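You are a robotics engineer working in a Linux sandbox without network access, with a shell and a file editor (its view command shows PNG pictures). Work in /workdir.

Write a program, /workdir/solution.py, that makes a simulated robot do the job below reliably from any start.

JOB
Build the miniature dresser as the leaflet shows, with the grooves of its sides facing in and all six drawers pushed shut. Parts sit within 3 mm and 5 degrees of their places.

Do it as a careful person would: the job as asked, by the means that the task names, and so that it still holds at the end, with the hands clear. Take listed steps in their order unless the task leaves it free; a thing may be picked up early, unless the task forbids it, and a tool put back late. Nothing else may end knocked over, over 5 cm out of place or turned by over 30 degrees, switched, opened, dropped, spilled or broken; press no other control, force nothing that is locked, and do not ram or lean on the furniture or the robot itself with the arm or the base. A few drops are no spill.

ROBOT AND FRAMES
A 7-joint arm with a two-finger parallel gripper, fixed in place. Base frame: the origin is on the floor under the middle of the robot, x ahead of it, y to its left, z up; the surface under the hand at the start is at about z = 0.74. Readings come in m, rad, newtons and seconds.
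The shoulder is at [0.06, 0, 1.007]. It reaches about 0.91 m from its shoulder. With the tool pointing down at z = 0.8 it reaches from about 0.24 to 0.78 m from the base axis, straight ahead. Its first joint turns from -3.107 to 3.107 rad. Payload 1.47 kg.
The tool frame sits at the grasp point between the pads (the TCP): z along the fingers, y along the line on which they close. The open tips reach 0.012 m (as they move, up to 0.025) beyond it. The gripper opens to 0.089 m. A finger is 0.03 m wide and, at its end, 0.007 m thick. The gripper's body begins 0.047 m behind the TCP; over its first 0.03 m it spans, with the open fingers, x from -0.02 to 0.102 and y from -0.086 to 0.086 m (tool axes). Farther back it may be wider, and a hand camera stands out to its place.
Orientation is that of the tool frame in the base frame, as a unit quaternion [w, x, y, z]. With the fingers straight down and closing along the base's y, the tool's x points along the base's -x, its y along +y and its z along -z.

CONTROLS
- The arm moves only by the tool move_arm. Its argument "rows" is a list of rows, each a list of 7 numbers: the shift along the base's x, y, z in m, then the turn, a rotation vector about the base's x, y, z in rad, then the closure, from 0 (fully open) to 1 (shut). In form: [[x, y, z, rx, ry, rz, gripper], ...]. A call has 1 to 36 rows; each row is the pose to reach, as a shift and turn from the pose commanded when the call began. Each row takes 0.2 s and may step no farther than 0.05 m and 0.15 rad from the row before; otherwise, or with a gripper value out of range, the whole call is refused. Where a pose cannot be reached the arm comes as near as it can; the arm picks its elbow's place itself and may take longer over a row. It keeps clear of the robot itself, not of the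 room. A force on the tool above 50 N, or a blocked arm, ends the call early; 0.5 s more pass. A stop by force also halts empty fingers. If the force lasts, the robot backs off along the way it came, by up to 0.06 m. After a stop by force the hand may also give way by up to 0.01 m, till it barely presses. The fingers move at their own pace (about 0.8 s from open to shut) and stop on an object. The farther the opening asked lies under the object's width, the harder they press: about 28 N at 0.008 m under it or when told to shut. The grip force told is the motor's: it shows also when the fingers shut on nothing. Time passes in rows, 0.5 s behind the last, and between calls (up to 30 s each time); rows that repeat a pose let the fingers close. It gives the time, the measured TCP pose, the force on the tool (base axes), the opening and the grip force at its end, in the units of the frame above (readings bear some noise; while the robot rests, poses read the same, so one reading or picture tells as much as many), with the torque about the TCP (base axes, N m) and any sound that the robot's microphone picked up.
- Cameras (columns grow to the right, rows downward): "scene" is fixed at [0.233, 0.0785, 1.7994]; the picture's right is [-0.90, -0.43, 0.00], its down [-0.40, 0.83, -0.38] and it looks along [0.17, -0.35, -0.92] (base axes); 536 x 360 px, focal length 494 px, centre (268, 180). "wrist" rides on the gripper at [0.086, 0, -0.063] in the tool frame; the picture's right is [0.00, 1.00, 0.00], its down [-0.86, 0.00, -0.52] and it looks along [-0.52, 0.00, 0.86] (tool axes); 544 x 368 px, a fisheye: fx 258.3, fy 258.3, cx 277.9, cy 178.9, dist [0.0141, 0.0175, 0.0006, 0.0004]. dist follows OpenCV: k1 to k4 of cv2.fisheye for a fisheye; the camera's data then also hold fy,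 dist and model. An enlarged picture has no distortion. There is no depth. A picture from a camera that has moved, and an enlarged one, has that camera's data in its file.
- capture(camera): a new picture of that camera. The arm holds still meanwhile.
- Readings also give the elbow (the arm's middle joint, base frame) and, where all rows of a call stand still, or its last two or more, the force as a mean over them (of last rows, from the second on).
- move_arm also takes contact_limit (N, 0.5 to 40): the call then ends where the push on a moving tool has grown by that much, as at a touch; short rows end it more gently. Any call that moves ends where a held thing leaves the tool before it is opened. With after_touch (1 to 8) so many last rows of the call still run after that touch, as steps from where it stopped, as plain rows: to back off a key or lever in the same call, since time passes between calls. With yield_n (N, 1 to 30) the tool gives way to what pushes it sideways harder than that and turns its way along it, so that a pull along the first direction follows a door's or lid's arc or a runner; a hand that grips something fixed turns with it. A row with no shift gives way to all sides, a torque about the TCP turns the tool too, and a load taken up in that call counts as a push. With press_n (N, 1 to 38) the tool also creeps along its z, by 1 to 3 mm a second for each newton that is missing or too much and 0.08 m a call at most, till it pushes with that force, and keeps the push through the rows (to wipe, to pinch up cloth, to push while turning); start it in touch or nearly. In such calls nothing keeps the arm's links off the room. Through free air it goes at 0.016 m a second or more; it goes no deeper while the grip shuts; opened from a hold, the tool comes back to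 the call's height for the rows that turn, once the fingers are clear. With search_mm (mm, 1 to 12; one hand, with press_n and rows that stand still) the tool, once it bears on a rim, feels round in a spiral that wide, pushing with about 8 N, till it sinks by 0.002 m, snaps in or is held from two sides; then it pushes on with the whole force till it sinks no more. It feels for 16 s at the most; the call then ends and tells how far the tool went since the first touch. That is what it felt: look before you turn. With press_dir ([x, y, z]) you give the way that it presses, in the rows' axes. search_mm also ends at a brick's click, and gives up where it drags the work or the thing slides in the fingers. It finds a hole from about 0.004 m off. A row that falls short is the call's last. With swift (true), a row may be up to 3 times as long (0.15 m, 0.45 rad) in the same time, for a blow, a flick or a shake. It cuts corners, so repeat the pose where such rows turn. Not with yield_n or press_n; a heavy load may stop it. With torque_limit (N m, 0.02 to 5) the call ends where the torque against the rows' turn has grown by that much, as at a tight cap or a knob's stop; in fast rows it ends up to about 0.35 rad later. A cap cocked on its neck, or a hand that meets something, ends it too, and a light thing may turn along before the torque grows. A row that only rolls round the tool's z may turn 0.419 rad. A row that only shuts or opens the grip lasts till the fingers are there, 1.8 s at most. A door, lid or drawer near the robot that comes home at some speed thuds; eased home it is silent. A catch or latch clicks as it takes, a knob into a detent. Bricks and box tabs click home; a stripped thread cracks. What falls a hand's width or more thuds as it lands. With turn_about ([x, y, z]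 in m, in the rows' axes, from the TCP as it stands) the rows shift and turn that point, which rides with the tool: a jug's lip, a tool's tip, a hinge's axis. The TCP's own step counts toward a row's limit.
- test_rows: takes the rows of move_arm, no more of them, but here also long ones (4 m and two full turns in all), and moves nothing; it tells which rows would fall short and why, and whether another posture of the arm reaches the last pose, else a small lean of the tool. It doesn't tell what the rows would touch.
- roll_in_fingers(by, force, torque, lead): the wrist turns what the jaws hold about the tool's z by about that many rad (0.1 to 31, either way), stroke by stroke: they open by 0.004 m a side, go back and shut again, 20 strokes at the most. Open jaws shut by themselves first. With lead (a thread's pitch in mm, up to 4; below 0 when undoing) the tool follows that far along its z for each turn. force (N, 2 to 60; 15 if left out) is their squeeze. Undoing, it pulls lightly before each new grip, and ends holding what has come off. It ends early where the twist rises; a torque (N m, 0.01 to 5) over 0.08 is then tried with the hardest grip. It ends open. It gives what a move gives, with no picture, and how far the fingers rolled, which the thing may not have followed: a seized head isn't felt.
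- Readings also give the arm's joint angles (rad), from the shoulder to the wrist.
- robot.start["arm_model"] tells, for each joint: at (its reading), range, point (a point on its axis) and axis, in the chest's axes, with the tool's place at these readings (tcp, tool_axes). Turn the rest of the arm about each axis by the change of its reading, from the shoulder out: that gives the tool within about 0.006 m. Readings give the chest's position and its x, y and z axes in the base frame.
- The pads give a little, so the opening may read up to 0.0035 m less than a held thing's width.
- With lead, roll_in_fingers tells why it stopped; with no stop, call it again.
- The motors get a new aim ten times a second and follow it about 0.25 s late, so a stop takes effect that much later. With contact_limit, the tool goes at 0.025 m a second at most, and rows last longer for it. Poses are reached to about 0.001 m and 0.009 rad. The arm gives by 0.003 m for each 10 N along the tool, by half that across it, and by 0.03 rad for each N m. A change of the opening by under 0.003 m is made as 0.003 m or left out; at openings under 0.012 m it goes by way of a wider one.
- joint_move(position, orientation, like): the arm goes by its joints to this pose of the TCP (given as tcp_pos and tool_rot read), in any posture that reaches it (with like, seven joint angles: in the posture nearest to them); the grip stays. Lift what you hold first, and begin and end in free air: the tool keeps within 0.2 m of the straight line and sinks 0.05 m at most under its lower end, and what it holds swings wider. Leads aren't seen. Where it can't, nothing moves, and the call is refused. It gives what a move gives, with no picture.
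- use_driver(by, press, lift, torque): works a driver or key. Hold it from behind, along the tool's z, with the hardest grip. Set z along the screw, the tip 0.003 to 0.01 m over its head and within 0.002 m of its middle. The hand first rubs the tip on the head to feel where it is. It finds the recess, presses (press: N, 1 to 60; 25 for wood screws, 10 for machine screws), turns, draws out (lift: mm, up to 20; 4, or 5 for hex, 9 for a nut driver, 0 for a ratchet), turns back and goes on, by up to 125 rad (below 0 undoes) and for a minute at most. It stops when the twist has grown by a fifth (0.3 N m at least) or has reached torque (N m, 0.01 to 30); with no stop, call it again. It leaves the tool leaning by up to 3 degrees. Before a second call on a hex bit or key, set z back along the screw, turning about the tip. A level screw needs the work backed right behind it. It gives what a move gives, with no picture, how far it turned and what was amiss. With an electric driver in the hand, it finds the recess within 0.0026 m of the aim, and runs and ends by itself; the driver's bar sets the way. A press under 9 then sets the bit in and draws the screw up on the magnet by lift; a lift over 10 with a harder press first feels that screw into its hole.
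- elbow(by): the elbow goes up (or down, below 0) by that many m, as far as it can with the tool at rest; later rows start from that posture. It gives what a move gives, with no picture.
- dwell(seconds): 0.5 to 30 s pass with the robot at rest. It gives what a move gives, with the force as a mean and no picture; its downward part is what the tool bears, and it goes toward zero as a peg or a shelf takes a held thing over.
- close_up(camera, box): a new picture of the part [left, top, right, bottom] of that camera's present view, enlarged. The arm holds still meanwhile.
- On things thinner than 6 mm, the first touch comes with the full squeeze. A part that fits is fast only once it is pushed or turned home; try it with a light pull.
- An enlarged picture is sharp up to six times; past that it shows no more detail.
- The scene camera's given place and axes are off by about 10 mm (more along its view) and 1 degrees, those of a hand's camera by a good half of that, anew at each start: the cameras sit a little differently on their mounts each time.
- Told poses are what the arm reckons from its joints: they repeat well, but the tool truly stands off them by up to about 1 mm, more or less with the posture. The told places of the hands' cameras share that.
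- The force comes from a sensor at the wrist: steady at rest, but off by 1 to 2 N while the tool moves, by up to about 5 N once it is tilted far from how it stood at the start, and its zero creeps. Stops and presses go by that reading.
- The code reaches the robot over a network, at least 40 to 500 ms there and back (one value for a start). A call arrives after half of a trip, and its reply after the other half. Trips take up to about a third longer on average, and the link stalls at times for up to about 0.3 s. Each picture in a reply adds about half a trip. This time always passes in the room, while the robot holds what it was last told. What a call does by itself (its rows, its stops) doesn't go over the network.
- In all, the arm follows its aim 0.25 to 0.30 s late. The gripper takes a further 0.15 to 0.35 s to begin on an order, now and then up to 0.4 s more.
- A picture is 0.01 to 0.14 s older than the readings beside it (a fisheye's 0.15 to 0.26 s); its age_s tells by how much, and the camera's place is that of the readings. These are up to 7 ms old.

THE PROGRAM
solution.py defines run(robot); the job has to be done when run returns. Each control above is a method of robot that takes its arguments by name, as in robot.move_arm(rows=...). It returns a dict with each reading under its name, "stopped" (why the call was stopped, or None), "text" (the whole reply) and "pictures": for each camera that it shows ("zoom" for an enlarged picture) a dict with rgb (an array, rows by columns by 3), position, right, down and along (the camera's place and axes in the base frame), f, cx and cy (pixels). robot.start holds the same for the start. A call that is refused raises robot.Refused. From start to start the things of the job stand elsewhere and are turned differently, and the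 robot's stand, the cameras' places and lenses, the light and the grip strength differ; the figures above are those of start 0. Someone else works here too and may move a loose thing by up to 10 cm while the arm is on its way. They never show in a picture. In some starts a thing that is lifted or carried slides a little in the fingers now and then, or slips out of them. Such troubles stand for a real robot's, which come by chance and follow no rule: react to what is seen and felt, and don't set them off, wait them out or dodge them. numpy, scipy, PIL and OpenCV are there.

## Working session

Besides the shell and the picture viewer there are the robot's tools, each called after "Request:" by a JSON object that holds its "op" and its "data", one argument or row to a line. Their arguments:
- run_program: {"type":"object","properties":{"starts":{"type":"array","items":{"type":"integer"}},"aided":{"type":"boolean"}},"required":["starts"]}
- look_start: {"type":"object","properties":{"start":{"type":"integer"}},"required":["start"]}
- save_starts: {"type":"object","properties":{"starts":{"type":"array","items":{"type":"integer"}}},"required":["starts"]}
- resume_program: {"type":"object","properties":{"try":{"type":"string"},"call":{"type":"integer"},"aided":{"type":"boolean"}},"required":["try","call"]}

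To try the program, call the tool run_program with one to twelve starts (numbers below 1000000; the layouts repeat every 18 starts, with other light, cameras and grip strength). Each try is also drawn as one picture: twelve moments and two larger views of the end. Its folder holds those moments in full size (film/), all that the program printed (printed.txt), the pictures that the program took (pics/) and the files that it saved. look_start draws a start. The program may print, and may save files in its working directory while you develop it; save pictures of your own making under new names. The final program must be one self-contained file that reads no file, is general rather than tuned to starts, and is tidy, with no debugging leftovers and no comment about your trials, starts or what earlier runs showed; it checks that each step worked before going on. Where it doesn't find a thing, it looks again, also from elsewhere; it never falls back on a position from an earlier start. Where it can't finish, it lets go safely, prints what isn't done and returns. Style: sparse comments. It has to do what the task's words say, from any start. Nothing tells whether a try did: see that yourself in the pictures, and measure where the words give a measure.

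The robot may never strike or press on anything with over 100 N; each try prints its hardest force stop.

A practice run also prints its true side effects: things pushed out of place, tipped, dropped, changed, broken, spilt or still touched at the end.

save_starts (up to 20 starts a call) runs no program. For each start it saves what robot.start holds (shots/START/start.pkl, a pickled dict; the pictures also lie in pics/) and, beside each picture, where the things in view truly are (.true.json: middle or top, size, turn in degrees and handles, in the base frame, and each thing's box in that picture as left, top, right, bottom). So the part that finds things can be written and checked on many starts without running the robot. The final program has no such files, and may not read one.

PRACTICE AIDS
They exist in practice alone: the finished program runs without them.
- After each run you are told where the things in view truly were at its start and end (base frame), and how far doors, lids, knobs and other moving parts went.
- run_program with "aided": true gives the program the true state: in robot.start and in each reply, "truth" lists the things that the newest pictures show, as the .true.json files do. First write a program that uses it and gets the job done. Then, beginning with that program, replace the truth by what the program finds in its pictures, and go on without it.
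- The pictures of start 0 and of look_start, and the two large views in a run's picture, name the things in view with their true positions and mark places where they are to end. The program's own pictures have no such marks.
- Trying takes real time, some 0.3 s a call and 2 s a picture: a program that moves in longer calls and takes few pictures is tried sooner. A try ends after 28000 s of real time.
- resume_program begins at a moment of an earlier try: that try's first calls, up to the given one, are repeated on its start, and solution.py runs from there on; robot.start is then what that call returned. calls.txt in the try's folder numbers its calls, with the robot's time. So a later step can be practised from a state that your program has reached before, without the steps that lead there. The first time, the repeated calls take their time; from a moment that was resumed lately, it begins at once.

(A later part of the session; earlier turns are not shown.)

```bash
cd /workdir && cat src/40_arm.py src/50_bench.py
```

```text
# ---------------------------------------------------------------- the arm

class Trouble(Exception):
    """A step didn't work out; the caller looks again and retries."""


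class Chain:
    """The arm's kinematics, for choosing postures."""

    def __init__(self, start):
        model = start["arm_model"]
        chest = frame(np.transpose(start["chest axes"]), start["chest position"])
        self.at, (self.low, self.high) = np.array(model["at"]), np.transpose(model["range"])
        self.points, self.axes = apply(chest, np.array(model["point"])), np.array(model["axis"]) @ chest[:3, :3].T
        self.axes /= norm(self.axes, axis=1)[:, None]
        self.tool = chest @ frame(Rotation.from_matrix(np.transpose(model["tool_axes"])).as_matrix(), model["tcp"])
        self.shoulder = self.points[0]

    def forward(self, joints):
        m, points, axes = np.eye(4), [], []
        for point, axis, angle in zip(self.points, self.axes, joints - self.at):
            points.append(apply(m, point))
            axes.append(m[:3, :3] @ axis)
            rot = cv2.Rodrigues(axis * angle)[0]
            m = m @ frame(rot, point - rot @ point)
        return m @ self.tool, np.array(points), np.array(axes)

    def solve(self, goal, seed, margin=0.1):
        """Joints for the pose, with the elbow as upright as the limits allow; None if out of reach."""
        low, high = self.low + margin, self.high - margin
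        low[3] = 0.62
        q, lean = np.clip(seed, low, high), 0.004 * np.array([0, 0, 1, 0, 0.5, 0, 0])
        for _ in range(40):
            pose, points, axes = self.forward(q)
            miss = np.r_[goal[:3, 3] - pose[:3, 3], 0.3 * cv2.Rodrigues(goal[:3, :3] @ pose[:3, :3].T)[0][:, 0]]
            rates = np.vstack([np.cross(axes, pose[:3, 3] - points).T, 0.3 * axes.T, np.diag(lean)])
            wanted, free = np.r_[miss, -lean * q], np.ones(7, bool)
            for _ in range(3):
                j = rates * free
                d = np.linalg.solve(j.T @ j + 1e-4 * np.eye(7), j.T @ wanted)
                stuck = free & ((q <= low) & (d < 0) | (q >= high) & (d > 0))
                if not stuck.any():
                    break
                free &= ~stuck
            q = np.clip(q + d * min(1.0, 0.5 / max(np.abs(d).max(), 1e-9)), low, high)
            if np.abs(d).max() < 3e-3:
                break
        return q if norm(miss) < 2 * MM and abs(q[2]) < 1.3 else None

    def postures(self, goal):
        wrist = goal[:3, 3] - 0.25 * goal[:3, 2] - self.shoulder
        if norm(wrist) > 0.75:
            return []
        seed = np.array([np.arctan2(wrist[1], wrist[0]), 0, 0, 1.6, 0, 1.5, 0])
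        x = self.forward(seed)[0][:3, :3].T @ goal[:3, 0]
        roll = np.arctan2(x[1], x[0])
        rolls = [roll] if abs(roll) < 2.4 else [roll, roll - np.sign(roll) * 2 * np.pi]
        found = [self.solve(goal, np.r_[seed[:6], r]) for r in rolls]
        return sorted((q for q in found if q is not None), key=lambda q: abs(q[2]) + 0.5 * abs(q[6]))


def between(a, b, share):
    rot = cv2.Rodrigues(rotvec(b @ inv(a)) * share)[0]
    return frame(rot @ a[:3, :3], a[:3, 3] + (b[:3, 3] - a[:3, 3]) * share)


class Arm:
    def __init__(self, robot):
        self.robot, self.chain = robot, Chain(robot.start)
        self.closure, self.mount, self.lens = 0.0, np.eye(4), View(robot.start["pictures"]["wrist"])
        self.read(robot.start)
        self.aim = self.pose

    def read(self, reply):
        w, x, y, z = reply["tool_rot"]
        self.pose = frame(Rotation.from_quat([x, y, z, w]).as_matrix(), reply["tcp_pos"])
        self.opening = reply["gripper_width"] / MM
        self.joints, self.force = np.array(reply["joint angles"]), np.array(reply["wrist_force"])
        self.stopped = reply["stopped"]

    def move(self, *legs, touch=None):
        """Straight moves; a leg is (pose, mm for each row). True if the last pose was reached."""
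        path, last = [], self.aim
        for goal, pace in legs:
            length, angle = gap(last, goal)
            count = max(1, int(np.ceil(max(length / pace, angle / min(8.4, max(1.0, 0.4 * pace))))))
            path += [between(last, goal, (k + 1) / count) for k in range(count)]
            last = goal
        options = {"contact_limit": float(touch)} if touch else {}
        while path:
            part = list(itertools.takewhile(lambda p: gap(self.aim, p)[1] < 150, path[:36]))
            path = path[len(part):]
            rows = [[*(p[:3, 3] - self.aim[:3, 3]), *rotvec(p @ inv(self.aim)), self.closure] for p in part]
            self.read(self.robot.move_arm(rows=np.array(rows).tolist(), **options))
            self.aim = part[-1]
            length, angle = gap(self.aim, self.pose)
            if self.stopped or length > 5 or angle > 2.5:
                self.aim = self.pose
                return False
        return True

    def go(self, goal, pace=30):
        """A straight move through free air, made good once if the arm ends beside its aim."""
        for _ in range(2):
            if not self.move((goal, pace)):
                raise Trouble(f"the arm didn't get there ({self.stopped or 'out of reach'})")
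            length, angle = gap(self.aim, self.pose)
            if length < 1.3 and angle < 0.7:
                return
            self.aim = self.pose

    def grip(self, opening):
        self.closure = float(np.clip(1 - opening / 88.9, 0, 1))
        self.move((self.aim, 1))

    def sweep(self, first, last):
        """The tool's poses on the direct way between two postures, a row apart at the most."""
        poses = [self.chain.forward(first + s * (last - first))[0] for s in np.linspace(0, 1, 21)]
        rows = np.cumsum([0] + [max(np.divide(gap(a, b), (40, 7.6))) for a, b in zip(poses, poses[1:])])
        shares = np.interp(np.linspace(0, rows[-1], int(rows[-1]) + 2), rows, np.linspace(0, 1, 21))
        return [self.chain.forward(first + s * (last - first))[0] for s in shares[1:-1]]

    def repose(self, joints):
        """Takes up the posture that was planned for the present pose, if the arm has strayed from it."""
        if np.abs(joints - self.joints).max() > 0.3:
            x, y, z, w = Rotation.from_matrix(self.aim[:3, :3]).as_quat().tolist()
            try:
                self.read(self.robot.joint_move(position=self.aim[:3, 3].tolist(), orientation=[w, x, y, z],
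                                                like=joints.tolist()))
            except self.robot.Refused:
                return
            if self.stopped:
                self.aim = self.pose

    def view(self, picture):
        view = View(picture, self.pose, self.opening)
        view.pose = view.mounted(self.mount)
        return view

    def settle(self):
        self.read(self.robot.dwell(seconds=0.5))

    def zoom(self, middle, half):
        half = np.minimum(np.clip(half, 46, 170), np.minimum(middle, self.lens.size - middle))
        area = np.rint(np.r_[middle - half, middle + half]).astype(int).tolist()
        return self.view(self.robot.close_up(camera="wrist", box=area)["pictures"]["zoom"])

    def look(self):
        """A wide picture of what lies before the wrist camera."""
        self.settle()
        return self.zoom(self.lens.centre, 135)

    def look_at(self, points, margin=6):
        """An enlarged wrist picture of these points, with a margin in mm."""
        self.settle()
        seen = apply(inv(self.pose @ self.mount @ CAMERA), points)
        pixels = self.lens.pixels(seen).clip([4, 4], self.lens.size - [5, 24])
        return self.zoom((pixels.min(axis=0) + pixels.max(axis=0)) / 2,
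                         np.ptp(pixels, axis=0).max() / 2 + self.lens.f * margin * MM / norm(seen, axis=1).min())


# ---------------------------------------------------------------- what stands where

class Bench:
    """The known parts, with clearance checks, routes and measurements."""

    def __init__(self, robot):
        self.robot, self.arm = robot, Arm(robot)
        self.base, self.parts = Part(KINDS["base"], np.eye(4)), []
        self.held, self.hold, self.holders = None, np.eye(4), []
        self.floor, self.board_hue, self.leaflet = TABLE, None, leaflet(-330, 330, 105)

    @property
    def home(self):
        return self.base.pose

    @property
    def built(self):
        return [self.base] + [p for p in self.parts if p.slot]

    @property
    def loose(self):
        return [p for p in self.parts if not p.slot and p is not self.held]

    def cloud(self, *skip):
        """Points on everything that the hand may meet."""
        sheet = np.linspace(*self.leaflet.edges.swapaxes(0, 1), 40).reshape(-1, 3)
        return np.vstack([apply(self.home, sheet)] + [apply(p.pose, p.kind.bulk.skin) for p in [self.base] + self.parts
                                                      if p is not self.held and p not in skip])

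    def clearance(self, body, pose, cloud):
        corners = apply(inv(self.home) @ pose, body.corners)
        return min(body.distance(apply(inv(pose), cloud)), corners[:, 2].min() / MM - self.floor,
                   DECK.depth(corners).min() / MM, self.leaflet.depth(corners).min() / MM)

    def free(self, tool, cloud):
        """Clearance (mm) of the hand as it is now, and of what it holds, with the tool at this pose."""
        least = self.clearance(Hand.at(self.arm.opening), tool, cloud)
        return min(least, self.clearance(self.held.kind.bulk, tool @ self.hold, cloud)) if self.held else least

    # ------------------------------------------------------------ routes

    def perch(self, tool, joints, height, cloud):
        """A reachable pose at this height, over the given one or nearer to the robot, with a free way to it."""
        rise = self.home[2, 3] + height * MM - tool[2, 3]
        if rise <= 0:
            return tool, joints
        inward = np.r_[(self.arm.chain.shoulder - tool[:3, 3])[:2], 0]
        least = min(self.free(tool, cloud), 6) - 0.5
        for pull in (0, 0.3, 0.6, 1.0, -0.4):
            high = frame(pos=rise * (pull * inward / norm(inward) + [0, 0, 1])) @ tool
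            posture = self.arm.chain.solve(high, joints)
            if posture is not None and np.abs(posture - joints).max() < 1.2 and all(
                    self.free(between(tool, high, s), cloud) > least for s in np.linspace(0.1, 1, 8)):
                return high, posture
        return None

    def travel(self, goal, joints):
        """Rises as far as needed, swings over, and comes down to the goal."""
        arm, cloud = self.arm, self.cloud()
        if np.abs(joints - arm.joints).max() < 0.35 and all(
                self.free(between(arm.aim, goal, s), cloud) > 8 for s in np.linspace(0, 1, 8)):
            return arm.go(goal)
        for height in (40, 80, 120, 160, 200, 230, 260, 300, 340, 380):
            first, second = self.perch(arm.aim, arm.joints, height, cloud), self.perch(goal, joints, height, cloud)
            if not (first and second):
                continue
            way = [first[0], *arm.sweep(first[1], second[1]), second[0]]
            if all(self.free(pose, cloud) > 12 + 50 * s * (1 - s) for pose, s in zip(way, np.linspace(0, 1, len(way)))):
                if not arm.move((way[0], 30), *((pose, 48) for pose in way)):
                    raise Trouble(f"the arm was stopped on its way ({arm.stopped or 'out of reach'})")
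                arm.repose(second[1])
                return arm.go(goal) if second[0] is not goal else None
        raise Trouble("there is no free way")

    def vantage(self, point, distance, side, lean):
        """The tool's pose from which the camera looks at the point from this far."""
        rot = (self.home @ turn("z", side) @ DOWN @ turn("y", -lean))[:3, :3]
        return frame(rot, point - rot @ (CAMERA @ shift(z=distance))[:3, 3])

    def posture(self, goal):
        found = self.arm.chain.postures(goal)
        return min(found, key=lambda q: 4 * abs(q[2]) + np.abs(q - self.arm.joints).max()) if found else None

    def visit(self, goals):
        """Goes to the first of these poses that can be reached in free air."""
        cloud = self.cloud()
        for goal in goals:
            joints = self.posture(goal) if self.free(goal, cloud) > 15 else None
            if joints is not None and abs(joints[2]) < 0.5 and 0.8 < joints[3] < 2.8:
                try:
                    self.travel(goal, joints)
                    return True
                except Trouble:
                    pass
        return False

    def overlook(self, point, distance):
        """Brings the camera over a point, as upright as the reach allows and with little turning."""
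        goals = [(tilt, self.vantage(point, distance, side, tilt - 31))
                 for tilt in (0, 10, 20, 30, 42) for side in range(0, 360, 30)]
        goals.sort(key=lambda g: 5 * g[0] + gap(self.arm.aim, g[1])[1])
        return self.visit(goal for _, goal in goals)

    # ------------------------------------------------------------ measurements

    def covers(self, view, part):
        """The bodies that may hide this part in the view."""
        camera, eye, found = inv(view.pose), view.pose[:3, 3], []
        ray = part.centre - eye
        for other in ([] if part.kind is self.base.kind else [self.base]) + self.parts:
            share = np.clip((other.centre - eye) @ ray / (ray @ ray), 0, 1)
            if other is not part and (norm(eye + share * ray - other.centre)
                                      < other.kind.bulk.radius + share * part.kind.bulk.radius):
                found.append((other.kind.bulk, camera @ other.pose))
        if view.tool is not None:
            found.append((Hand.at(view.opening).shown, camera @ view.tool))
        return found

    def fit(self, parts, views, pivot, sigma, stress=(1, 1, 1)):
        """Fits these parts, as one rigid group, to the views; `motion` is how far they were off."""
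        sigma = np.r_[spread(*sigma), [0.7 * MM] * 2 * len(views) * (len(views) > 1)]
        sights = [(view, part.kind.bulk.stressed(*stress),
                   lambda d, k=6 + 2 * i, a=inv(view.pose) @ pivot, b=inv(pivot) @ part.pose:
                   frame(pos=np.r_[d[k:k + 2], 0, 0, 0][:3]) @ a @ twist(d) @ b,
                   self.covers(view, part)) for i, view in enumerate(views) for part in parts]
        fit = Fit(sights, sigma)
        fit.motion = pivot @ twist(fit.d) @ inv(pivot)
        return fit

    def measure(self, part, views, sigma):
        """Fits one part, with its doubts given in the dresser's axes."""
        fit = self.fit([part], views, frame(self.home[:3, :3], part.centre), sigma)
        fit.pose = fit.motion @ part.pose
        return fit

    def calibrate(self):
        """Looks at the base from all round, to learn its pose and how the camera truly sits on the hand."""
        views, seen = [], []
        for side, lean in ((90, -28), (45, 12), (0, -25), (-45, 12), (-90, -28), (-135, -10), (135, -10), (180, -28)):
            if len(views) < 5 and self.visit([self.vantage(self.home[:3, 3], 240, side, lean)]):
                view = self.arm.look_at(self.base.corners, 20)
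                fit = self.measure(self.base, [view], (7, 7, 5, 1, 1, 1.5))
                if fit.support > 0.55:
                    views.append(view)
                    seen.append(apply(inv(view.pose) @ fit.pose, BASE.corners))
                    self.base.pose = level(between(self.home, fit.pose, 1 / len(views)))
        if len(views) < 3:
            raise Trouble("the base can't be seen well")
        home = self.home
        sigma = np.concatenate([spread(10, 10, 10, 0.1, 0.1, 3), spread(6, 6, 6, 0.7, 0.7, 0.7)]
                               + [spread(0.25, 0.25, 0.25, 0.04, 0.04, 0.04)] * len(views))
        sights = [(view, BASE, lambda d, v=view, k=12 + 6 * i:
                   inv(v.mounted(twist(d[6:12] + d[k:k + 6]))) @ home @ twist(d[:6]), self.covers(view, self.base))
                  for i, view in enumerate(views)]

        def misses(x):
            pixels = [v.pixels(apply(pose(x * sigma), BASE.corners)) - v.pixels(corners)
                      for (v, _, pose, _), corners in zip(sights, seen)]
            return np.r_[np.ravel(pixels), x]

        fit = Fit(sights, sigma, least_squares(misses, 0 * sigma).x * sigma, search=False)
        self.base.pose, self.arm.mount = home @ twist(fit.d[:6]), twist(fit.d[6:12])
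        return fit
```

```bash
cd /workdir && cat src/60_scout.py src/65_plan.py
```

```text
# ---------------------------------------------------------------- looking for the parts

class Scout(Bench):
    """Finds the base and the loose parts."""

    STATIONS = ([(x, 5) for x in (-340, -155, 30, 215, 400)] + [(x, -150) for x in (400, 215, 30, -155, -340)],
                [(x, y) for x, y in zip(np.linspace(-420, 460, 12), itertools.cycle((40, -190)))])

    def find_base(self):
        arm, template = self.arm, Template(BASE, UPRIGHT)
        room, start = shift(z=WORKTOP - TABLE), arm.pose
        self.floor = min(275, (start[2, 3] - room[2, 3]) / MM - 45)
        views = [View(self.robot.start["pictures"]["scene"]), arm.view(self.robot.start["pictures"]["wrist"])]
        for angle in (35, -35, 70, -70, 110, -110, 0):
            guesses = [g for v in views for g in Chart([v], room, ((-300, 860), (-860, 860)), 4).find(template, 2)]
            for score, pose in sorted(guesses, key=lambda g: -g[0])[:3]:
                self.base.pose = pose
                if score > 0.28 and self.overlook(pose[:3, 3], 420) and self.confirm_base(template):
                    self.floor = ABOVE_ALL
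                    return
            shoulder = frame(pos=arm.chain.shoulder)
            self.visit([shoulder @ turn("z", angle) @ inv(shoulder) @ start])
            views = [View(self.robot.capture(camera="scene")["pictures"]["scene"]), arm.look()]
        raise Trouble("the dresser's base wasn't found")

    def confirm_base(self, template):
        view = self.arm.look_at(self.base.corners, 50)
        pose = Chart([view], self.home, ((-160, 160), (-160, 160))).find(template, 1)[0][1]
        fits = [self.measure(Part(self.base.kind, pose @ turn("z", angle)), [view], (2, 2, 5, 0.5, 0.5, 1.5))
                for angle in (0, 180)]
        best = max(fits, key=lambda f: f.support)
        if best.support > 0.68:
            self.base.pose = level(best.pose)
        return best.support > 0.68

    def survey(self, spots):
        views = []
        for x, y in spots:
            if self.overlook(apply(self.home, np.array([x, y, BOARD]) * MM), 310):
                if self.arm.opening < 85:
                    self.arm.grip(89)
                views.append(self.arm.look())
        return views

    def get_bearings(self, views):
        """Learns the board's hue in this light, and where the foot of the leaflet's white sheet stands."""
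        board = np.random.default_rng(0).uniform(DECK.points.min(axis=0), DECK.points.max(axis=0), (500, 3))
        self.board_hue = np.median(self.hues(self.base, board, views), axis=0)
        x, y = np.meshgrid(np.arange(-400, 400, 4.0), np.arange(100, 170, 2.0))
        points, votes = apply(self.home, np.stack([x, y, 0 * x + TABLE], axis=-1).reshape(-1, 3) * MM), 0
        for view in views:
            pixels = view.project(points).reshape(*x.shape, 2)
            _, green, blue = np.moveaxis(view.sample(pixels) + 4, -1, 0)
            white = (np.log(green / blue) < self.board_hue[1] - 0.12) & (green > 45)
            votes = votes + view.within(pixels) * np.where(white, 1, -1)
        columns = (votes > 0).sum(axis=0) > 1
        xs, feet = x[0, columns], y[(votes > 0).argmax(axis=0)[columns], 0]
        if len(xs) > 80:
            slope, foot = theilslopes(feet, xs, method="joint")[:2]
            xs = xs[np.abs(feet - foot - slope * xs) < 5]
            if np.ptp(xs) > 400:
                self.leaflet = leaflet(xs[0] - 10, xs[-1] + 10, (foot + slope * xs).min() - 4)

    # ------------------------------------------------------------ judging a guess

    def hues(self, part, points, views):
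        """The hues that the views show at these points of a part."""
        colours = [np.zeros((0, 3))]
        for view in views:
            seen = apply(inv(view.pose) @ part.pose, points)
            pixels = view.pixels(seen)
            shown = view.within(pixels)
            for body, pose in self.covers(view, part):
                back = inv(pose)
                shown &= ~body.hides(back[:3, 3], apply(back, seen))
            if shown.any():
                colours.append(view.sample(pixels[shown, None])[:, 0])
        return -np.diff(np.log(np.vstack(colours) + 4), axis=1)

    def likeness(self, part, views):
        """How well the part's picture agrees with its wood, from 0 to 1."""
        middle, doubt = part.kind.wood
        off = (self.hues(part, part.kind.shape.core, views) - self.board_hue - middle) / doubt
        return np.exp(-0.5 * (off ** 2).sum(axis=1)).sum() / max(1, len(off))

    def judge(self, part, views):
        """Fits a guess to the views, allowing for a tilt if need be, and gives its quality."""
        views = part.shown_in(views)
        if not views:
            return 0.0
        fit = self.measure(part, views, (2, 2, 2, 2, 2, 3))
        if fit.support < 0.65:
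            tilted = self.measure(part, views, (2, 2, 3, 9, 9, 3))
            fit = tilted if tilted.support > fit.support + 0.08 else fit
        part.pose = fit.pose
        return (fit.support + fit.balance) / 2 * min(1.0, 0.5 + self.likeness(part, views))

    def identify(self, part, views, margin=0.0):
        """Makes the part whichever of its look-alikes the views bear out best. True if it stays as it was."""
        kind, pose, options = part.kind, part.pose, []
        for part.kind, turned in itertools.product(kind.twins, kind.turns):
            part.pose = pose @ turned
            fit = self.measure(part, views, (1.2, 1.2, 1.2, 1.5, 1.5, 1.5))
            unchanged = part.kind is kind and any(np.allclose(turned, same) for same in kind.same)
            options.append((fit.evidence + margin * unchanged, unchanged, part.kind, fit.pose))
        _, unchanged, part.kind, part.pose = max(options, key=lambda o: o[0])
        return unchanged

    def inspect(self, part, views, doubtful):
        """Adds the views that a guess lacks: both faces of what stands on edge, a closer one of what is in doubt."""
        thin = part.pose[:3, np.argmin(part.kind.shape.high - part.kind.shape.low)]
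        for normal in (thin, -thin) if abs(thin[2]) < 0.5 else ():
            rays = [v.pose[:3, 3] - part.centre for v in part.shown_in(views, 0.9)]
            if not any(0.28 < normal @ ray / norm(ray) < 0.7 for ray in rays):
                x, y, _ = normal @ self.home[:3, :3]
                if self.visit(self.vantage(part.centre, 280, np.arctan2(x, -y) / DEG + swing, tilt - 31)
                              for tilt in (26, 18) for swing in (20, -20, 45, -45)):
                    views.append(self.arm.look_at(part.corners, 50))
        if doubtful and self.overlook(part.centre, 260):
            views.append(self.arm.look_at(part.corners, 25))

    # ------------------------------------------------------------ searching

    def lacking(self, kind):
        return sum(p.kind is kind for p in self.parts) < kind.count

    def overlaps(self, part):
        core = apply(part.pose, part.kind.shape.core)
        return any(np.mean([s.depth(apply(inv(other.pose), core)) < 2 * MM for s in other.kind.shape.solids], axis=1)
                   .sum() > 0.2 for other in [self.base] + self.parts if norm(other.centre - part.centre) < 0.1)

    def search(self, views, area):
        """Adds the parts that are lacking, as far as the views show them in the area."""
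        chart = Chart(views, self.home, area, 2.5)
        for rests in (slice(0, 1), slice(1, None)):
            guesses = [Part(kind, pose) for kind in KINDS.values() if self.lacking(kind)
                       for rest in kind.rests[rests] for _, pose in chart.find(Template(kind.shape, *rest), 20)]
            guesses = [(self.judge(part, views), part) for part in guesses
                       if not self.overlaps(part) and self.likeness(part, views) > 0.3]
            for quality, part in sorted(guesses, key=lambda g: -g[0]):
                if quality < 0.38 or self.overlaps(part) or not any(map(self.lacking, part.kind.twins)):
                    continue
                self.inspect(part, views, quality < 0.56)
                self.identify(part, part.shown_in(views))
                if self.lacking(part.kind) and self.judge(part, views) > 0.47:
                    self.parts.append(part)

    def review(self, centre=None):
        """Looks round a place, then everywhere, until it is known where each part lies."""
        self.floor, rounds = ABOVE_ALL, list(self.STATIONS)
        if centre is not None:
            x, y, _ = apply(inv(self.home), centre) / MM
            rounds.insert(0, np.clip([(x - 65, y + 40), (x + 65, y + 40), (x, y - 70)], (-440, -210), (480, 50)))
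        for spots in rounds:
            views = self.survey(spots)
            if not views:
                continue
            if self.board_hue is None:
                self.get_bearings(views)
            for part in self.loose:
                if part.shown_in(views, 0.95) and self.judge(part, views) < 0.45:
                    self.parts.remove(part)
            low, high = np.clip([np.min(spots, axis=0) - 150, np.max(spots, axis=0) + 150], (-560, -270), (580, 150))
            self.search(views, list(zip(low, high)))
            if not any(map(self.lacking, KINDS.values())):
                break
        self.floor = TABLE


# ---------------------------------------------------------------- choosing how to take and bring a part

class Pick:
    """A way to take a part: its pose (of those that look alike), the grasp, and the room at each finger."""

    def __init__(self, part, pose, grasp, room, cost):
        self.part, self.pose, self.grasp, self.room, self.cost = part, pose, grasp, room, cost
        self.tool, self.joints = pose @ grasp.pose, None


Way = collections.namedtuple("Way", "joints cost stop")


def tight(clearance):
    return max(0.0, 5 - clearance) ** 2 / 8


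class Planner(Scout):
    def strain(self, poses):
        """A posture that carries the tool through these poses, with its cost; None if there is none."""
        best = None
        for first in self.arm.chain.postures(poses[0]):
            path = [first] + [self.arm.chain.solve(pose, first) for pose in poses[1:]]
            if all(q is not None and np.abs(q - first).max() < 1.2 for q in path):
                cost = max(abs(q[2]) + 2 * max(0, 0.9 - q[3]) + 2 * max(0, q[3] - 2.7) + 2 * max(0, abs(q[6]) - 2.7)
                           for q in path)
                if best is None or cost < best.cost:
                    best = Way(first, cost, 0)
        return best

    def way_in(self, slot, part, grasp, need=0.5):
        """How to fit a part that is held like this; None if it can't be done."""
        cloud, first = self.cloud(part), self.home @ slot.approach @ grasp.pose
        shut, wide = Hand.at(grasp.width), Hand.at(grasp.width + 8)
        for stop in slot.stops:
            last = self.home @ slot.at(stop) @ grasp.pose
            coming = [between(first, last, s) for s in (0, 0.5, 1)]
            leaving = coming if slot.slides else [last @ shift(z=-back) for back in (0, 15, 35)]
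            clear = min(self.clearance(hand, pose, cloud) for hand, poses in ((shut, coming), (wide, leaving))
                        for pose in poses)
            way = self.strain([first, last, shift(z=25) @ first]) if clear > need else None
            if way:
                return Way(way.joints, way.cost + tight(clear) + 0.1 * (stop - slot.stops[0]), stop)
        return None

    def way_down(self, part, pose, grasp):
        """How to set down a part that is held like this; None if it can't be done."""
        cloud, tool = self.cloud(part), pose @ grasp.pose
        clear = min(self.clearance(Hand.at(grasp.width + more), tool @ shift(z=-back), cloud)
                    for more, back in ((0, 0), (8, 0), (8, 25)))
        return self.strain([shift(z=25) @ tool, tool, tool @ shift(z=-STANDOFF)]) if clear > 0.8 else None

    def raised(self, part, pose, grasp):
        """The grasp, moved up until the fingers clear what the part lies on; None if too little is left to hold."""
        rise = 1.7 - self.clearance(Hand.at(grasp.width), pose @ grasp.pose, np.zeros((0, 3)))
        if rise <= 0:
            return grasp
        moved = inv(pose) @ shift(z=rise) @ pose @ grasp.pose
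        x, y, z = apply(inv(moved), part.kind.shape.points).T / MM
        held = (np.abs(x) < 14) & (y > grasp.width / 2 - 1.5) & (np.abs(z - tip(grasp.width) + 10) < 9)
        return Grasp(moved, grasp.width, grasp.cost + rise / 10) if held.sum() >= 5 else None

    def picks(self, part, grasps):
        """The ways to take this part with a clear hand, whether in reach or not."""
        cloud, others = self.cloud(), self.cloud(part)
        for same, grasp in itertools.product(part.kind.same, grasps):
            pose = part.pose @ same
            grasp = (pose @ grasp.pose)[2, 2] < -0.6 and self.raised(part, pose, grasp)
            if not grasp:
                continue
            tool = pose @ grasp.pose
            clear, room = max((min(self.clearance(Hand.at(grasp.width + 2 * room), tool @ shift(z=-back), cloud)
                                   for back in (0, 25)), room) for room in (9, 7, 5, 3.5))
            clear = min(clear, self.clearance(Hand.at(grasp.width), tool, others))
            if clear > 1.5 and self.clearance(Hand.at(grasp.width + 4), tool, cloud) > 1:
                eye = (tool @ shift(z=-STANDOFF) @ CAMERA)[:3, 3]
                yield Pick(part, pose, grasp, room, grasp.cost + tight(clear) + 2 * self.hidden(part, eye))

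    def hidden(self, part, eye):
        points = apply(part.pose, part.kind.shape.skin[::7])
        hidden = np.zeros(len(points), bool)
        for other in [self.base] + self.parts:
            if other is not part and norm(other.centre - part.centre) < 0.2:
                back = inv(other.pose)
                hidden |= other.kind.shape.hides(apply(back, eye), apply(back, points))
        return hidden.mean()

    def choose(self, picks, onward):
        """The cheapest pick in reach for which there is a way onward."""
        best = None
        for pick in sorted(picks, key=lambda p: p.cost):
            if best and pick.cost >= best.cost:
                break
            way = self.strain([pick.tool @ shift(z=-STANDOFF), pick.tool, shift(z=25) @ pick.tool])
            then = way and onward(pick)
            if then:
                pick.joints, pick.cost = way.joints, pick.cost + way.cost + then.cost
                best = pick if best is None or pick.cost < best.cost else best
        return best

    def blockers(self, slot):
        """The loose parts that lie where a part would come in."""
        return [p for p in self.loose if any(
            slot.kind.bulk.distance(apply(inv(self.home @ pose) @ p.pose, p.kind.bulk.skin)) < 5
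            for pose in (slot.approach, slot.at(slot.stroke)))]

    def plan(self, slot, parts):
        blockers = self.blockers(slot)
        picks = [pick for part in parts if all(b is part for b in blockers) for pick in self.picks(part, slot.kind.grasps)]
        return self.choose(picks, lambda pick: self.way_in(slot, pick.part, pick.grasp))

    def free_places(self, part):
        """Spots on the open board, the handiest first."""
        taken = apply(inv(self.home), np.vstack([self.cloud(part)] + self.holders))[:, :2] / MM
        spots = np.array([(x, y) for x in range(-360, 391, 15) for y in range(-185, 61, 15) if abs(x) > 135 or y < -165])
        room = cKDTree(taken).query(spots)[0] - part.kind.bulk.radius / MM
        points = apply(self.home, np.c_[spots, 0 * room] * MM)
        cost = (8 * np.abs(norm(points[:, :2] - self.arm.chain.shoulder[:2], axis=1) - 0.48) + (45 - room).clip(0) / 20
                + norm(points - part.centre, axis=1))
        found = []
        for k in np.argsort(cost):
            if room[k] > 14 and len(found) < 6 and all(norm(spots[k] - other) > 50 for other in found):
                found.append(spots[k])
        return found

    def plan_move(self, slot, part):
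        """A pick and a new resting pose from which the part is easier to fit, or is out of the way."""
        picks, was = list(self.picks(part, HANDLES[part.kind])), part.pose
        upness = max((was @ same)[2, 2] for same in part.kind.same)
        rests = [rot for rot, lift in part.kind.rests if lift == 0 and rot[2, 2] > min(0.9, upness + 0.5)]
        for rot, spot in itertools.product(rests, self.free_places(part) if picks else ()):
            goals = []
            for yaw in range(0, 360, 30):
                part.pose = self.home @ shift(*spot) @ turn("z", yaw) @ resting(part.kind.shape, rot)
                if part.kind is not slot.kind or rot[2, 2] < 0.9:
                    goals.append((gap(was, part.pose)[1], part.pose))
                elif later := self.choose(self.picks(part, slot.kind.grasps), lambda pick: Way(None, 0, 0)):
                    goals.append((later.cost, part.pose))
            part.pose = was
            for _, goal in sorted(goals, key=lambda g: g[0]):
                if pick := self.choose(map(copy.copy, picks), lambda p: self.way_down(part, goal, p.grasp)):
                    return pick, goal
        return None
```

```bash
cd /workdir && cat src/70_job.py; cat dev/wrap.py dev/resume.py dev/load.py; cat mk.sh
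```

```text
# ---------------------------------------------------------------- the job

class Builder(Planner):
    def __init__(self, robot):
        super().__init__(robot)
        self.pick, self.place = None, self.home

    # ------------------------------------------------------------ taking and setting down

    def sight(self, part):
        """Measures a loose part from close by. False if it lies otherwise than was thought."""
        view, was = self.arm.look_at(part.corners, 11), part.pose
        fit = self.measure(part, [view], (3, 3, 1.5, 2, 2, 3))
        part.pose = fit.pose
        if fit.support < 0.52 or self.likeness(part, [view]) < 0.25:
            raise Trouble(f"the {part.kind.name} isn't where it was")
        if part.kind.name in ("side", "drawer") and not self.identify(part, [view], 6):
            return False
        part.pose = fit.pose
        return np.abs(part.corners - apply(was, part.kind.bulk.corners)).max() < 6 * MM

    def take(self, pick):
        """Picks a part up. False if it has to be planned anew."""
        arm, part, width = self.arm, pick.part, pick.grasp.width
        self.pick, part.pose = pick, pick.pose
        self.travel(pick.tool @ shift(z=-STANDOFF), pick.joints)
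        arm.grip(width + 2 * pick.room)
        if not self.sight(part):
            return False
        pick.pose, pick.tool = part.pose, part.pose @ pick.grasp.pose
        if arm.move((pick.tool @ shift(z=-45), 10), (pick.tool, 5), touch=6):
            arm.grip(max(0.0, width - 9))
            if abs(arm.opening - width) < 2.2:
                self.held, self.hold = part, inv(arm.pose) @ part.pose
                arm.go(shift(z=25) @ arm.aim, 5)
                self.check_hold()
                return True
            arm.grip(width + 2 * pick.room)
        arm.go(pick.tool @ shift(z=-STANDOFF), 8)
        raise Trouble(f"the fingers didn't get hold of the {part.kind.name}")

    def gripping(self):
        return abs(self.arm.opening - self.pick.grasp.width) < 2.6

    def check_hold(self, margin=10):
        """Measures how the held part sits in the fingers, and gives the picture."""
        part = self.held
        view = self.arm.look_at(apply(self.arm.pose @ self.hold, part.kind.shape.corners), margin)
        part.pose = view.tool @ self.hold
        fit = self.fit([part], [view], view.tool @ shift(z=12), (2, 0.4, 2, 0.6, 3, 1))
        if fit.support < 0.62 and self.gripping():
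            slid = self.fit([part], [view], view.tool @ shift(z=12), (7, 0.5, 7, 1, 10, 1.5))
            fit = slid if slid.support > fit.support + 0.05 else fit
        if fit.support < 0.45 or not self.gripping():
            raise Trouble(f"the {part.kind.name} isn't seen in the fingers")
        part.pose = fit.motion @ part.pose
        self.hold = inv(view.tool) @ part.pose
        return view

    def let_go(self, back=STANDOFF):
        part, self.held = self.held, None
        part.pose = self.arm.pose @ self.hold
        self.arm.grip(self.pick.grasp.width + 8)
        if back:
            self.arm.go(self.arm.aim @ shift(z=-back), 8)

    def set_down(self, pose):
        tool = pose @ inv(self.hold)
        way = self.strain([shift(z=25) @ tool, tool])
        if not way:
            raise Trouble("the place is out of reach")
        self.travel(shift(z=25) @ tool, way.joints)
        self.arm.move((shift(z=5) @ tool, 4), (shift(z=-1.5) @ tool, 1), touch=4)
        self.let_go()

    def make_room(self, slot):
        """Moves a part to a free place, to take it better or to get it out of the way."""
        wanted = [p for p in self.loose if p.kind is slot.kind]
        centres = [p.centre for p in wanted] + [(self.home @ slot.approach)[:3, 3]]
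        blockers = self.blockers(slot)

        def rank(part):
            return 0.05 * part.moves - (part in blockers) + min(norm(part.centre - c) for c in centres)

        for part in sorted((p for p in self.loose if p.kind in HANDLES and rank(p) < 0.2), key=rank):
            if found := self.plan_move(slot, part):
                if self.take(found[0]):
                    part.moves += 1
                    self.set_down(found[1])
                return
        raise Trouble(f"no {slot.kind.name} can be brought to its place")

    # ------------------------------------------------------------ fitting

    def locate(self, view, slot):
        """The dresser's pose as this view has it, which cancels the errors of the arm and the camera."""
        parts = [p for p in self.built if p.slot is not slot]
        fit = self.fit(parts, [view], self.home @ slot.at(slot.stroke / 2), (0.8, 0.8, 0.5, 0.1, 0.1, 0.2))
        return fit.motion @ self.home if fit.support > 0.45 else self.home

    def tool_for(self, pose):
        return self.place @ pose @ inv(self.hold)

    def line_up(self, slot):
        for _ in range(4):
            self.place = self.locate(self.check_hold(14), slot)
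            goal = self.tool_for(slot.at(slot.stroke + 2.5))
            length, angle = gap(self.arm.pose, goal)
            self.arm.move((goal, 3), touch=6)
            if length < 2.5 and angle < 1.2:
                return

    def push_in(self, slot, stop):
        """Lines the held part up and feeds it in, backing out for another try where it catches."""
        arm, nudge = self.arm, np.zeros(3)
        for _ in range(4):
            self.line_up(slot)
            legs = ((slot.stroke - 5, 1), (stop + 2, 2.5), (stop if slot.slides else -1.5, 1))
            arm.move(*((self.tool_for(shift(*nudge) @ slot.at(out)), pace) for out, pace in legs), touch=7)
            push = arm.force @ self.home[:3, :3]
            self.check_hold()
            out = slot.out @ (inv(self.place) @ self.held.pose - slot.seat)[:3, 3] / MM
            if out < stop + (5 if slot.slides else 1.2):
                return out
            nudge = np.clip(nudge + 0.12 * (push - slot.out * (push @ slot.out)), -1, 1)
            arm.go(shift(*(self.home[:3, :3] @ slot.out * (slot.stroke + 5 - out))) @ arm.aim, 2.5)
        raise Trouble(f"the {slot.name} doesn't go in")

    def shut(self, slot, out, beyond):
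        """Pushes a shelf or drawer home with the fingertips."""
        arm, opening = self.arm, 22
        height, lean = (11, 15) if slot.kind.name == "drawer" else (-4, 10)

        def pusher(out):
            return self.place @ slot.at(out) @ shift(0, -24, height) @ DOWN @ turn("y", -lean) @ shift(15, 0, -tip(opening))

        arm.grip(opening)
        arm.go(pusher(out + 4), 5)
        arm.move((pusher(min(out, 3)), 2.5), (pusher(-beyond), 1), touch=9)
        arm.go(shift(*(self.home[:3, :3] @ [0, -28, 30])) @ arm.aim, 10)
        arm.grip(72)

    def examine(self, part):
        """How a fitted part stands against the rest of the dresser: its offset (mm) and its angle (degrees)."""
        slot = part.slot
        sigma = (0.6, 3, 0.5, 0.6, 0.6, 1) if slot.slides else (1.5, 1.5, 1.5, 1.5, 1.5, 1)
        for lean in (None, 12):
            part.pose = self.home @ slot.seat
            if lean and not self.visit(self.vantage(part.centre, 230, side, lean) for side in (0, 30, -30, 60, -60)):
                break
            view = self.arm.look_at(part.corners, 14)
            place = self.locate(view, slot)
            part.pose = place @ slot.seat
            fit = self.measure(part, [view], sigma)
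            pose = inv(place) @ fit.pose
            part.pose = self.home @ (pose if gap(pose, slot.seat)[1] > 0.8 else slot.seat)
            if fit.support > 0.5:
                middle = part.kind.shape.middle
                return (apply(pose, middle) - apply(slot.seat, middle)) / MM, gap(pose, slot.seat)[1]
        self.parts.remove(part)
        raise Trouble(f"the {slot.name} isn't seen in its place")

    def install(self, slot):
        part = self.held
        way = self.way_in(slot, part, Grasp(inv(self.hold), self.pick.grasp.width), -1)
        if not way:
            raise Trouble(f"the {slot.name} can't be fitted as it is held")
        self.place = self.home
        self.travel(self.tool_for(slot.approach), way.joints)
        out, beyond = self.push_in(slot, way.stop), 0.5
        part.slot = slot
        self.let_go(0 if slot.slides else STANDOFF)
        if slot.slides:
            self.arm.go(shift(*(self.home[:3, :3] @ [0, -27, 0])) @ self.arm.aim, 8)
        for _ in range(3):
            if slot.slides:
                self.shut(slot, out, beyond)
            offset, angle = self.examine(part)
            out = offset @ slot.out
            if not slot.slides or out < 1.3:
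                break
            beyond += min(out, 1.5)
        if norm(offset) > 3 or angle > 5:
            part.slot = None
            raise Trouble(f"the {slot.name} doesn't sit in its place")

    # ------------------------------------------------------------ the steps

    def filled(self, slot):
        return any(p.slot is slot for p in self.parts)

    def step(self, slot):
        if not self.held:
            pick = self.plan(slot, [p for p in self.loose if p.kind is slot.kind])
            if not pick:
                return self.make_room(slot)
            if not self.take(pick):
                return None
        return self.install(slot)

    def recover(self):
        """Puts back what is still held, and looks again where things may have changed."""
        if self.held and self.gripping():
            self.set_down(self.pick.pose)
        elif self.held:
            self.held.pose = self.arm.pose @ self.hold
            self.parts.remove(self.held)
            self.held = None
        pick, self.pick = self.pick, None
        self.review(pick and pick.part.centre)

    def build(self):
        self.find_base()
        self.calibrate()
        self.review()
        self.holders = [p.corners for p in self.parts if p.kind.name != "drawer"]
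        self.assemble()

    def assemble(self):
        for slot in SLOTS:
            troubled = False
            for _ in range(10):
                if self.filled(slot):
                    break
                try:
                    if troubled:
                        self.recover()
                    troubled = False
                    self.step(slot)
                except Trouble as trouble:
                    print(f"{slot.name}: {trouble}")
                    troubled = True
            if not self.filled(slot):
                raise Trouble(f"the {slot.name} couldn't be fitted")
            self.pick = None




# ---- development only
import time, pickle, os, traceback, builtins
np.set_printoptions(precision=2, suppress=True, linewidth=250)
RESUME = None; LOG = []; SPY = [None]; COUNT = [0]; FITS = {}; MARKS = {}; SAVE = [True]
def log(*a):
    if SPY[0] is None: return
    with open('log.txt', 'a') as f: builtins.print(*a, file=f)
def print(*a, **k):
    builtins.print(f'@{SPY[0].n}' if SPY[0] else '', *a, **k); log('!!', *a)
class Spy:
    def __init__(self, robot):
        self.r, self.start, self.Refused, self.n, self.truth = robot, robot.start, robot.Refused, 0, robot.start.get('truth')
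        self.pics, self.clock = 0, 0
    def __getattr__(self, name):
        f = getattr(self.r, name)
        def call(**k):
            r = f(**k); self.n += 1; self.clock = r.get('clock', self.clock)
            if r.get('truth') is not None and r.get('pictures'): self.truth = r['truth']
            if r.get('pictures'):
                self.pics += 1
                for p in r['pictures'].values(): p['index'] = self.pics
            if 'tcp_pos' in r and (name != 'dwell' or r['stopped']):
                log(f"  [{self.n}] {name} rows={len(k.get('rows', []))} lim={k.get('contact_limit')} t={r['clock']:.1f} p={np.array(r['tcp_pos'])*1000} F={np.array(r['wrist_force'])} w={r['gripper_width']*1000:.1f} q={np.array(r['joint angles'])} {('STOP ' + r['stopped']) if r['stopped'] else ''}")
            if 'tcp_pos' in r:
                extra = [l for l in r['text'].splitlines() if l.split(':')[0] not in r]
                if extra: log('       TEXT', extra)
            return r
        return call
def overlay(fit, tag):
    ims = {}
    for (view, shape, seen, covers), t in zip(fit.sights, getattr(fit, 'traces', [])):
        im = ims.setdefault(id(view), np.ascontiguousarray(view.rgb[..., ::-1]))
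        for p in view.pixels(apply(seen(fit.d), t.points)):
            cv2.circle(im, tuple(np.int32(p * 16)), 14, (0, 255, 0), -1, cv2.LINE_AA, 4)
    for k, im in enumerate(ims.values()):
        cv2.putText(im, f'{tag} {fit.support:.2f}', (4, 530), 0, 0.6, (0, 255, 255), 2)
        cv2.imwrite(f'fit_{COUNT[0]:03d}_{k}.jpg', im, [1, 80])
_fit = Bench.fit
def fit_logged(self, parts, views, pivot, sigma, stress=(1, 1, 1)):
    f = _fit(self, parts, views, pivot, sigma, stress)
    if not SAVE[0] or SPY[0] is None: return f
    COUNT[0] += 1
    tag = parts[0].kind.name + ('+' if len(parts) > 1 else '') + (' held' if parts[0] is self.held else '')
    log(f"  fit {COUNT[0]} @{SPY[0].n} {tag}: d={f.d[:3]/MM}{f.d[3:6]/DEG} err={f.error[:3]/MM}{f.error[3:6]/DEG} sup={f.support:.2f} bal={f.balance:.2f} ev={f.evidence:.0f} n={f.count}")
    overlay(f, tag)
    FITS[COUNT[0]] = dict(world=world(self), parts=[([self.base] + self.parts).index(p) if p in [self.base] + self.parts else (p.kind.name, p.pose) for p in parts],
                          views=[(v.index, v.tool, v.opening, v.pose) for v in views], pivot=pivot, sigma=sigma, stress=stress, d=f.d)
    return f
Bench.fit = fit_logged
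def world(b):
    return dict(home=b.home, mount=b.arm.mount, hold=b.hold, held=b.parts.index(b.held) if b.held in b.parts else None, hue=b.board_hue, holders=b.holders, leaflet=b.leaflet.points / MM,
                parts=[(p.kind.name, p.pose, SLOTS.index(p.slot) if p.slot else None) for p in b.parts], closure=b.arm.closure, aim=b.arm.aim)
def restore(b, w):
    b.base.pose, b.arm.mount, b.hold, b.parts, b.board_hue, b.holders = w['home'], w['mount'], w['hold'], [], w['hue'], w['holders']
    for name, pose, slot in w['parts']:
        b.parts.append(Part(KINDS[name], pose)); b.parts[-1].slot = None if slot is None else SLOTS[slot]
    p = w['leaflet']; b.leaflet = leaflet(p[:, 0].min(), p[:, 0].max(), p[:, 1].min())
    b.held = None if w['held'] is None else b.parts[w['held']]
    b.arm.closure, b.arm.aim = w['closure'], w['aim']
_vi = View.__init__
def view_init(self, picture, *a, **k):
    _vi(self, picture, *a, **k); self.index = picture.get('index', 0)
View.__init__ = view_init
def brief(b, p):
    m = inv(b.home) @ p.pose; return f'{p.kind.name}{np.round(apply(m, p.kind.shape.middle) / MM)}{np.round(rotvec(m) / DEG)}'
def traced(cls, name, before=None, after=None, quiet=False):
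    f = getattr(cls, name)
    def g(self, *a, **k):
        if SPY[0] is None: return f(self, *a, **k)
        if before: before(self, *a, **k)
        old = SAVE[0]; SAVE[0] = old and not quiet
        try: r = f(self, *a, **k)
        finally: SAVE[0] = old
        if after: after(self, r, *a, **k)
        return r
    setattr(cls, name, g)
def dump(): pickle.dump(dict(fits=FITS, marks=MARKS, reviews=REVIEWS), open('log.pkl', 'wb'))
REVIEWS = []
def mark(b, slot):
    MARKS[SPY[0].n] = world(b); log(f'== {slot.name} mark {SPY[0].n} t={SPY[0].clock:.0f}')
traced(Builder, 'step', before=mark)
traced(Builder, 'take', before=lambda b, p: log('  take', brief(b, p.part), f'cost {p.cost:.2f} room {p.room} g', np.round(p.grasp.pose[:3, 3] / MM), np.round(p.grasp.pose[:3, 2], 2), p.joints))
traced(Builder, 'make_room', before=lambda b, s: print('make room', s.name))
traced(Builder, 'set_down', before=lambda b, p: log('  set down', (inv(b.home) @ p)[:3, 3] / MM))
traced(Builder, 'push_in', after=lambda b, r, s, stop: log(f'  pushed in: out {r:.2f} stop {stop}'))
traced(Builder, 'examine', after=lambda b, r, p: log(f'  EXAMINED {p.slot.name}', r[0], f'{r[1]:.1f}'))
traced(Scout, 'judge', quiet=True, after=lambda b, r, p, v: r > 0.38 and log(f'    judge {brief(b, p)} {r:.2f} views {len(p.shown_in(v))} like {b.likeness(p, v):.2f}'))
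traced(Scout, 'identify', quiet=True, after=lambda b, r, p, v, *a: log(f'    identify {brief(b, p)} same={r}'))
traced(Scout, 'search', before=lambda b, v, a: REVIEWS.append(dict(world=world(b), area=a)),
       after=lambda b, r, v, a: (REVIEWS[-1].update(views=[(x.index, x.tool, x.opening, x.pose) for x in v], after=world(b)), log('  FOUND', len(b.parts), *(brief(b, p) for p in b.loose))))
traced(Scout, 'get_bearings', after=lambda b, r, v: log('  bearings', b.board_hue, b.leaflet.points.min(axis=0) / MM, b.leaflet.points.max(axis=0) / MM))
traced(Bench, 'calibrate', after=lambda b, f: log('  calib', f.d[6:9] / MM, f.d[9:12] / DEG, f'{f.support:.2f}', b.home[:3, 3] / MM, rotvec(b.home) / DEG))
traced(Arm, 'repose', before=lambda a, j: np.abs(j - a.joints).max() > 0.3 and log('   planned', j))
traced(Arm, 'move', after=lambda a, r, *l, **k: r and (gap(a.aim, a.pose)[0] > 1.3 or gap(a.aim, a.pose)[1] > 0.7) and log('   OFF', (a.pose - a.aim)[:3, 3] / MM, gap(a.aim, a.pose)[1]))
def true_pose(t):
    name = t['name'].split()[-1]; P = frame(pos=t['centre']) @ turn('z', t['yaw'])
    if name == 'back': P = P @ turn('x', 3)
    return Part(KINDS[name], P @ frame(pos=-KINDS[name].bulk.middle))
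def from_truth(b, truth):
    for t in truth:
        p = true_pose(t)
        if all(norm(p.centre - q.centre) > 0.02 for q in b.parts): b.parts.append(p)
def base_from_truth(truth):
    for name, off in (('dresser top', (175, 155)), ('gallery rail', (335, 137)), ('dresser divider', (215, 52))):
        for t in truth:
            if t['name'] == name: return frame(pos=(*t['centre'][:2], 0.769)) @ turn('z', t['yaw']) @ shift(*off)
def main(b):
    if RESUME: b.assemble()
    else: b.build()
def run(robot):
    spy = SPY[0] = Spy(robot)
    if RESUME: spy.start = {**spy.start, **spy.dwell(seconds=0.5)}; spy.start['pictures'] = spy.capture(camera='wrist')['pictures']
    b = Builder(spy)
    try:
        if RESUME: restore(b, pickle.loads(RESUME))
        main(b)
    except Exception: print(traceback.format_exc()[-700:])
    print('filled', sum(map(b.filled, SLOTS)), 't', spy.clock); dump()
import sys,pickle
run,call=sys.argv[1],int(sys.argv[2])
w=pickle.load(open(f'/workdir/runs/{run}/log.pkl','rb'))['marks'][call]
open('/workdir/solution.py','a').write(f'\nRESUME = {pickle.dumps(w)!r}\n')
import sys,pickle,json,time,glob,functools
sys.path.insert(0,'/workdir')
from solution import *
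import solution
from PIL import Image
@functools.cache
def files(run):
    return [f for f in sorted(glob.glob(f'/workdir/runs/{run}/pics/*.png'),key=lambda f:int(f.split('/')[-1].split('_')[0])) if '/000_' not in f and f.count('.')==1]
def pic(run,index):
    f=files(run)[index-1]; d=json.load(open(f[:-4]+'.json')); d['rgb']=np.array(Image.open(f).convert('RGB')); d['file']=f; return d
def views(run, items):
    vs=[]
    for index,tool,opening,pose in items:
        p=pic(run,index); v=View(p,tool,opening); v.pose=pose; v.file=p['file']; vs.append(v)
    return vs
def bench(start, cls=None):
    class R: pass
    R.start=pickle.load(open(f'/workdir/shots/{start%18}/start.pkl','rb'))
    return (cls or Builder)(R)
@functools.cache
def logof(run): return pickle.load(open(f'/workdir/runs/{run}/log.pkl','rb'))
def case(run,k):
    F=logof(run)['fits'][k]; b=bench(int(run.split('start')[1])); restore(b,F['world']); vs=views(run,F['views'])
    parts=[([b.base]+b.parts)[p] if isinstance(p,int) else Part(KINDS[p[0]],p[1]) for p in F['parts']]
    return b,parts,vs,F
def draw(fits, view, colours=((0,255,0),(0,0,255),(255,200,0)), gamma=0.7):
    im=(255*(np.ascontiguousarray(view.rgb[...,::-1])/255)**gamma).astype(np.uint8)
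    for fit,c in zip(fits,colours):
        for (v,shape,seen,covers),t in zip(fit.sights,getattr(fit,'traces',[])):
            if v is view:
                for p,w in zip(v.pixels(apply(seen(fit.d),t.points)),t.weight):
                    if w>0.05: cv2.circle(im,tuple(np.int32(p*16)),12,c,-1,cv2.LINE_AA,4)
    cv2.putText(im,' '.join(f'{f.support:.2f}' for f in fits),(4,530),0,0.6,(0,255,255),2)
    return im
def sheet(ims,cols,out='tmp/m.png',scale=1.0):
    ims=list(ims)+[0*ims[0]]*(-len(ims)%cols)
    m=np.vstack([np.hstack(ims[i:i+cols]) for i in range(0,len(ims),cols)]); cv2.imwrite(out,cv2.resize(m,None,fx=scale,fy=scale,interpolation=cv2.INTER_AREA))
#!/bin/bash
cd /workdir; cat src/*.py "$@" > solution.py; python3 -c "import solution" && wc -l solution.py
```

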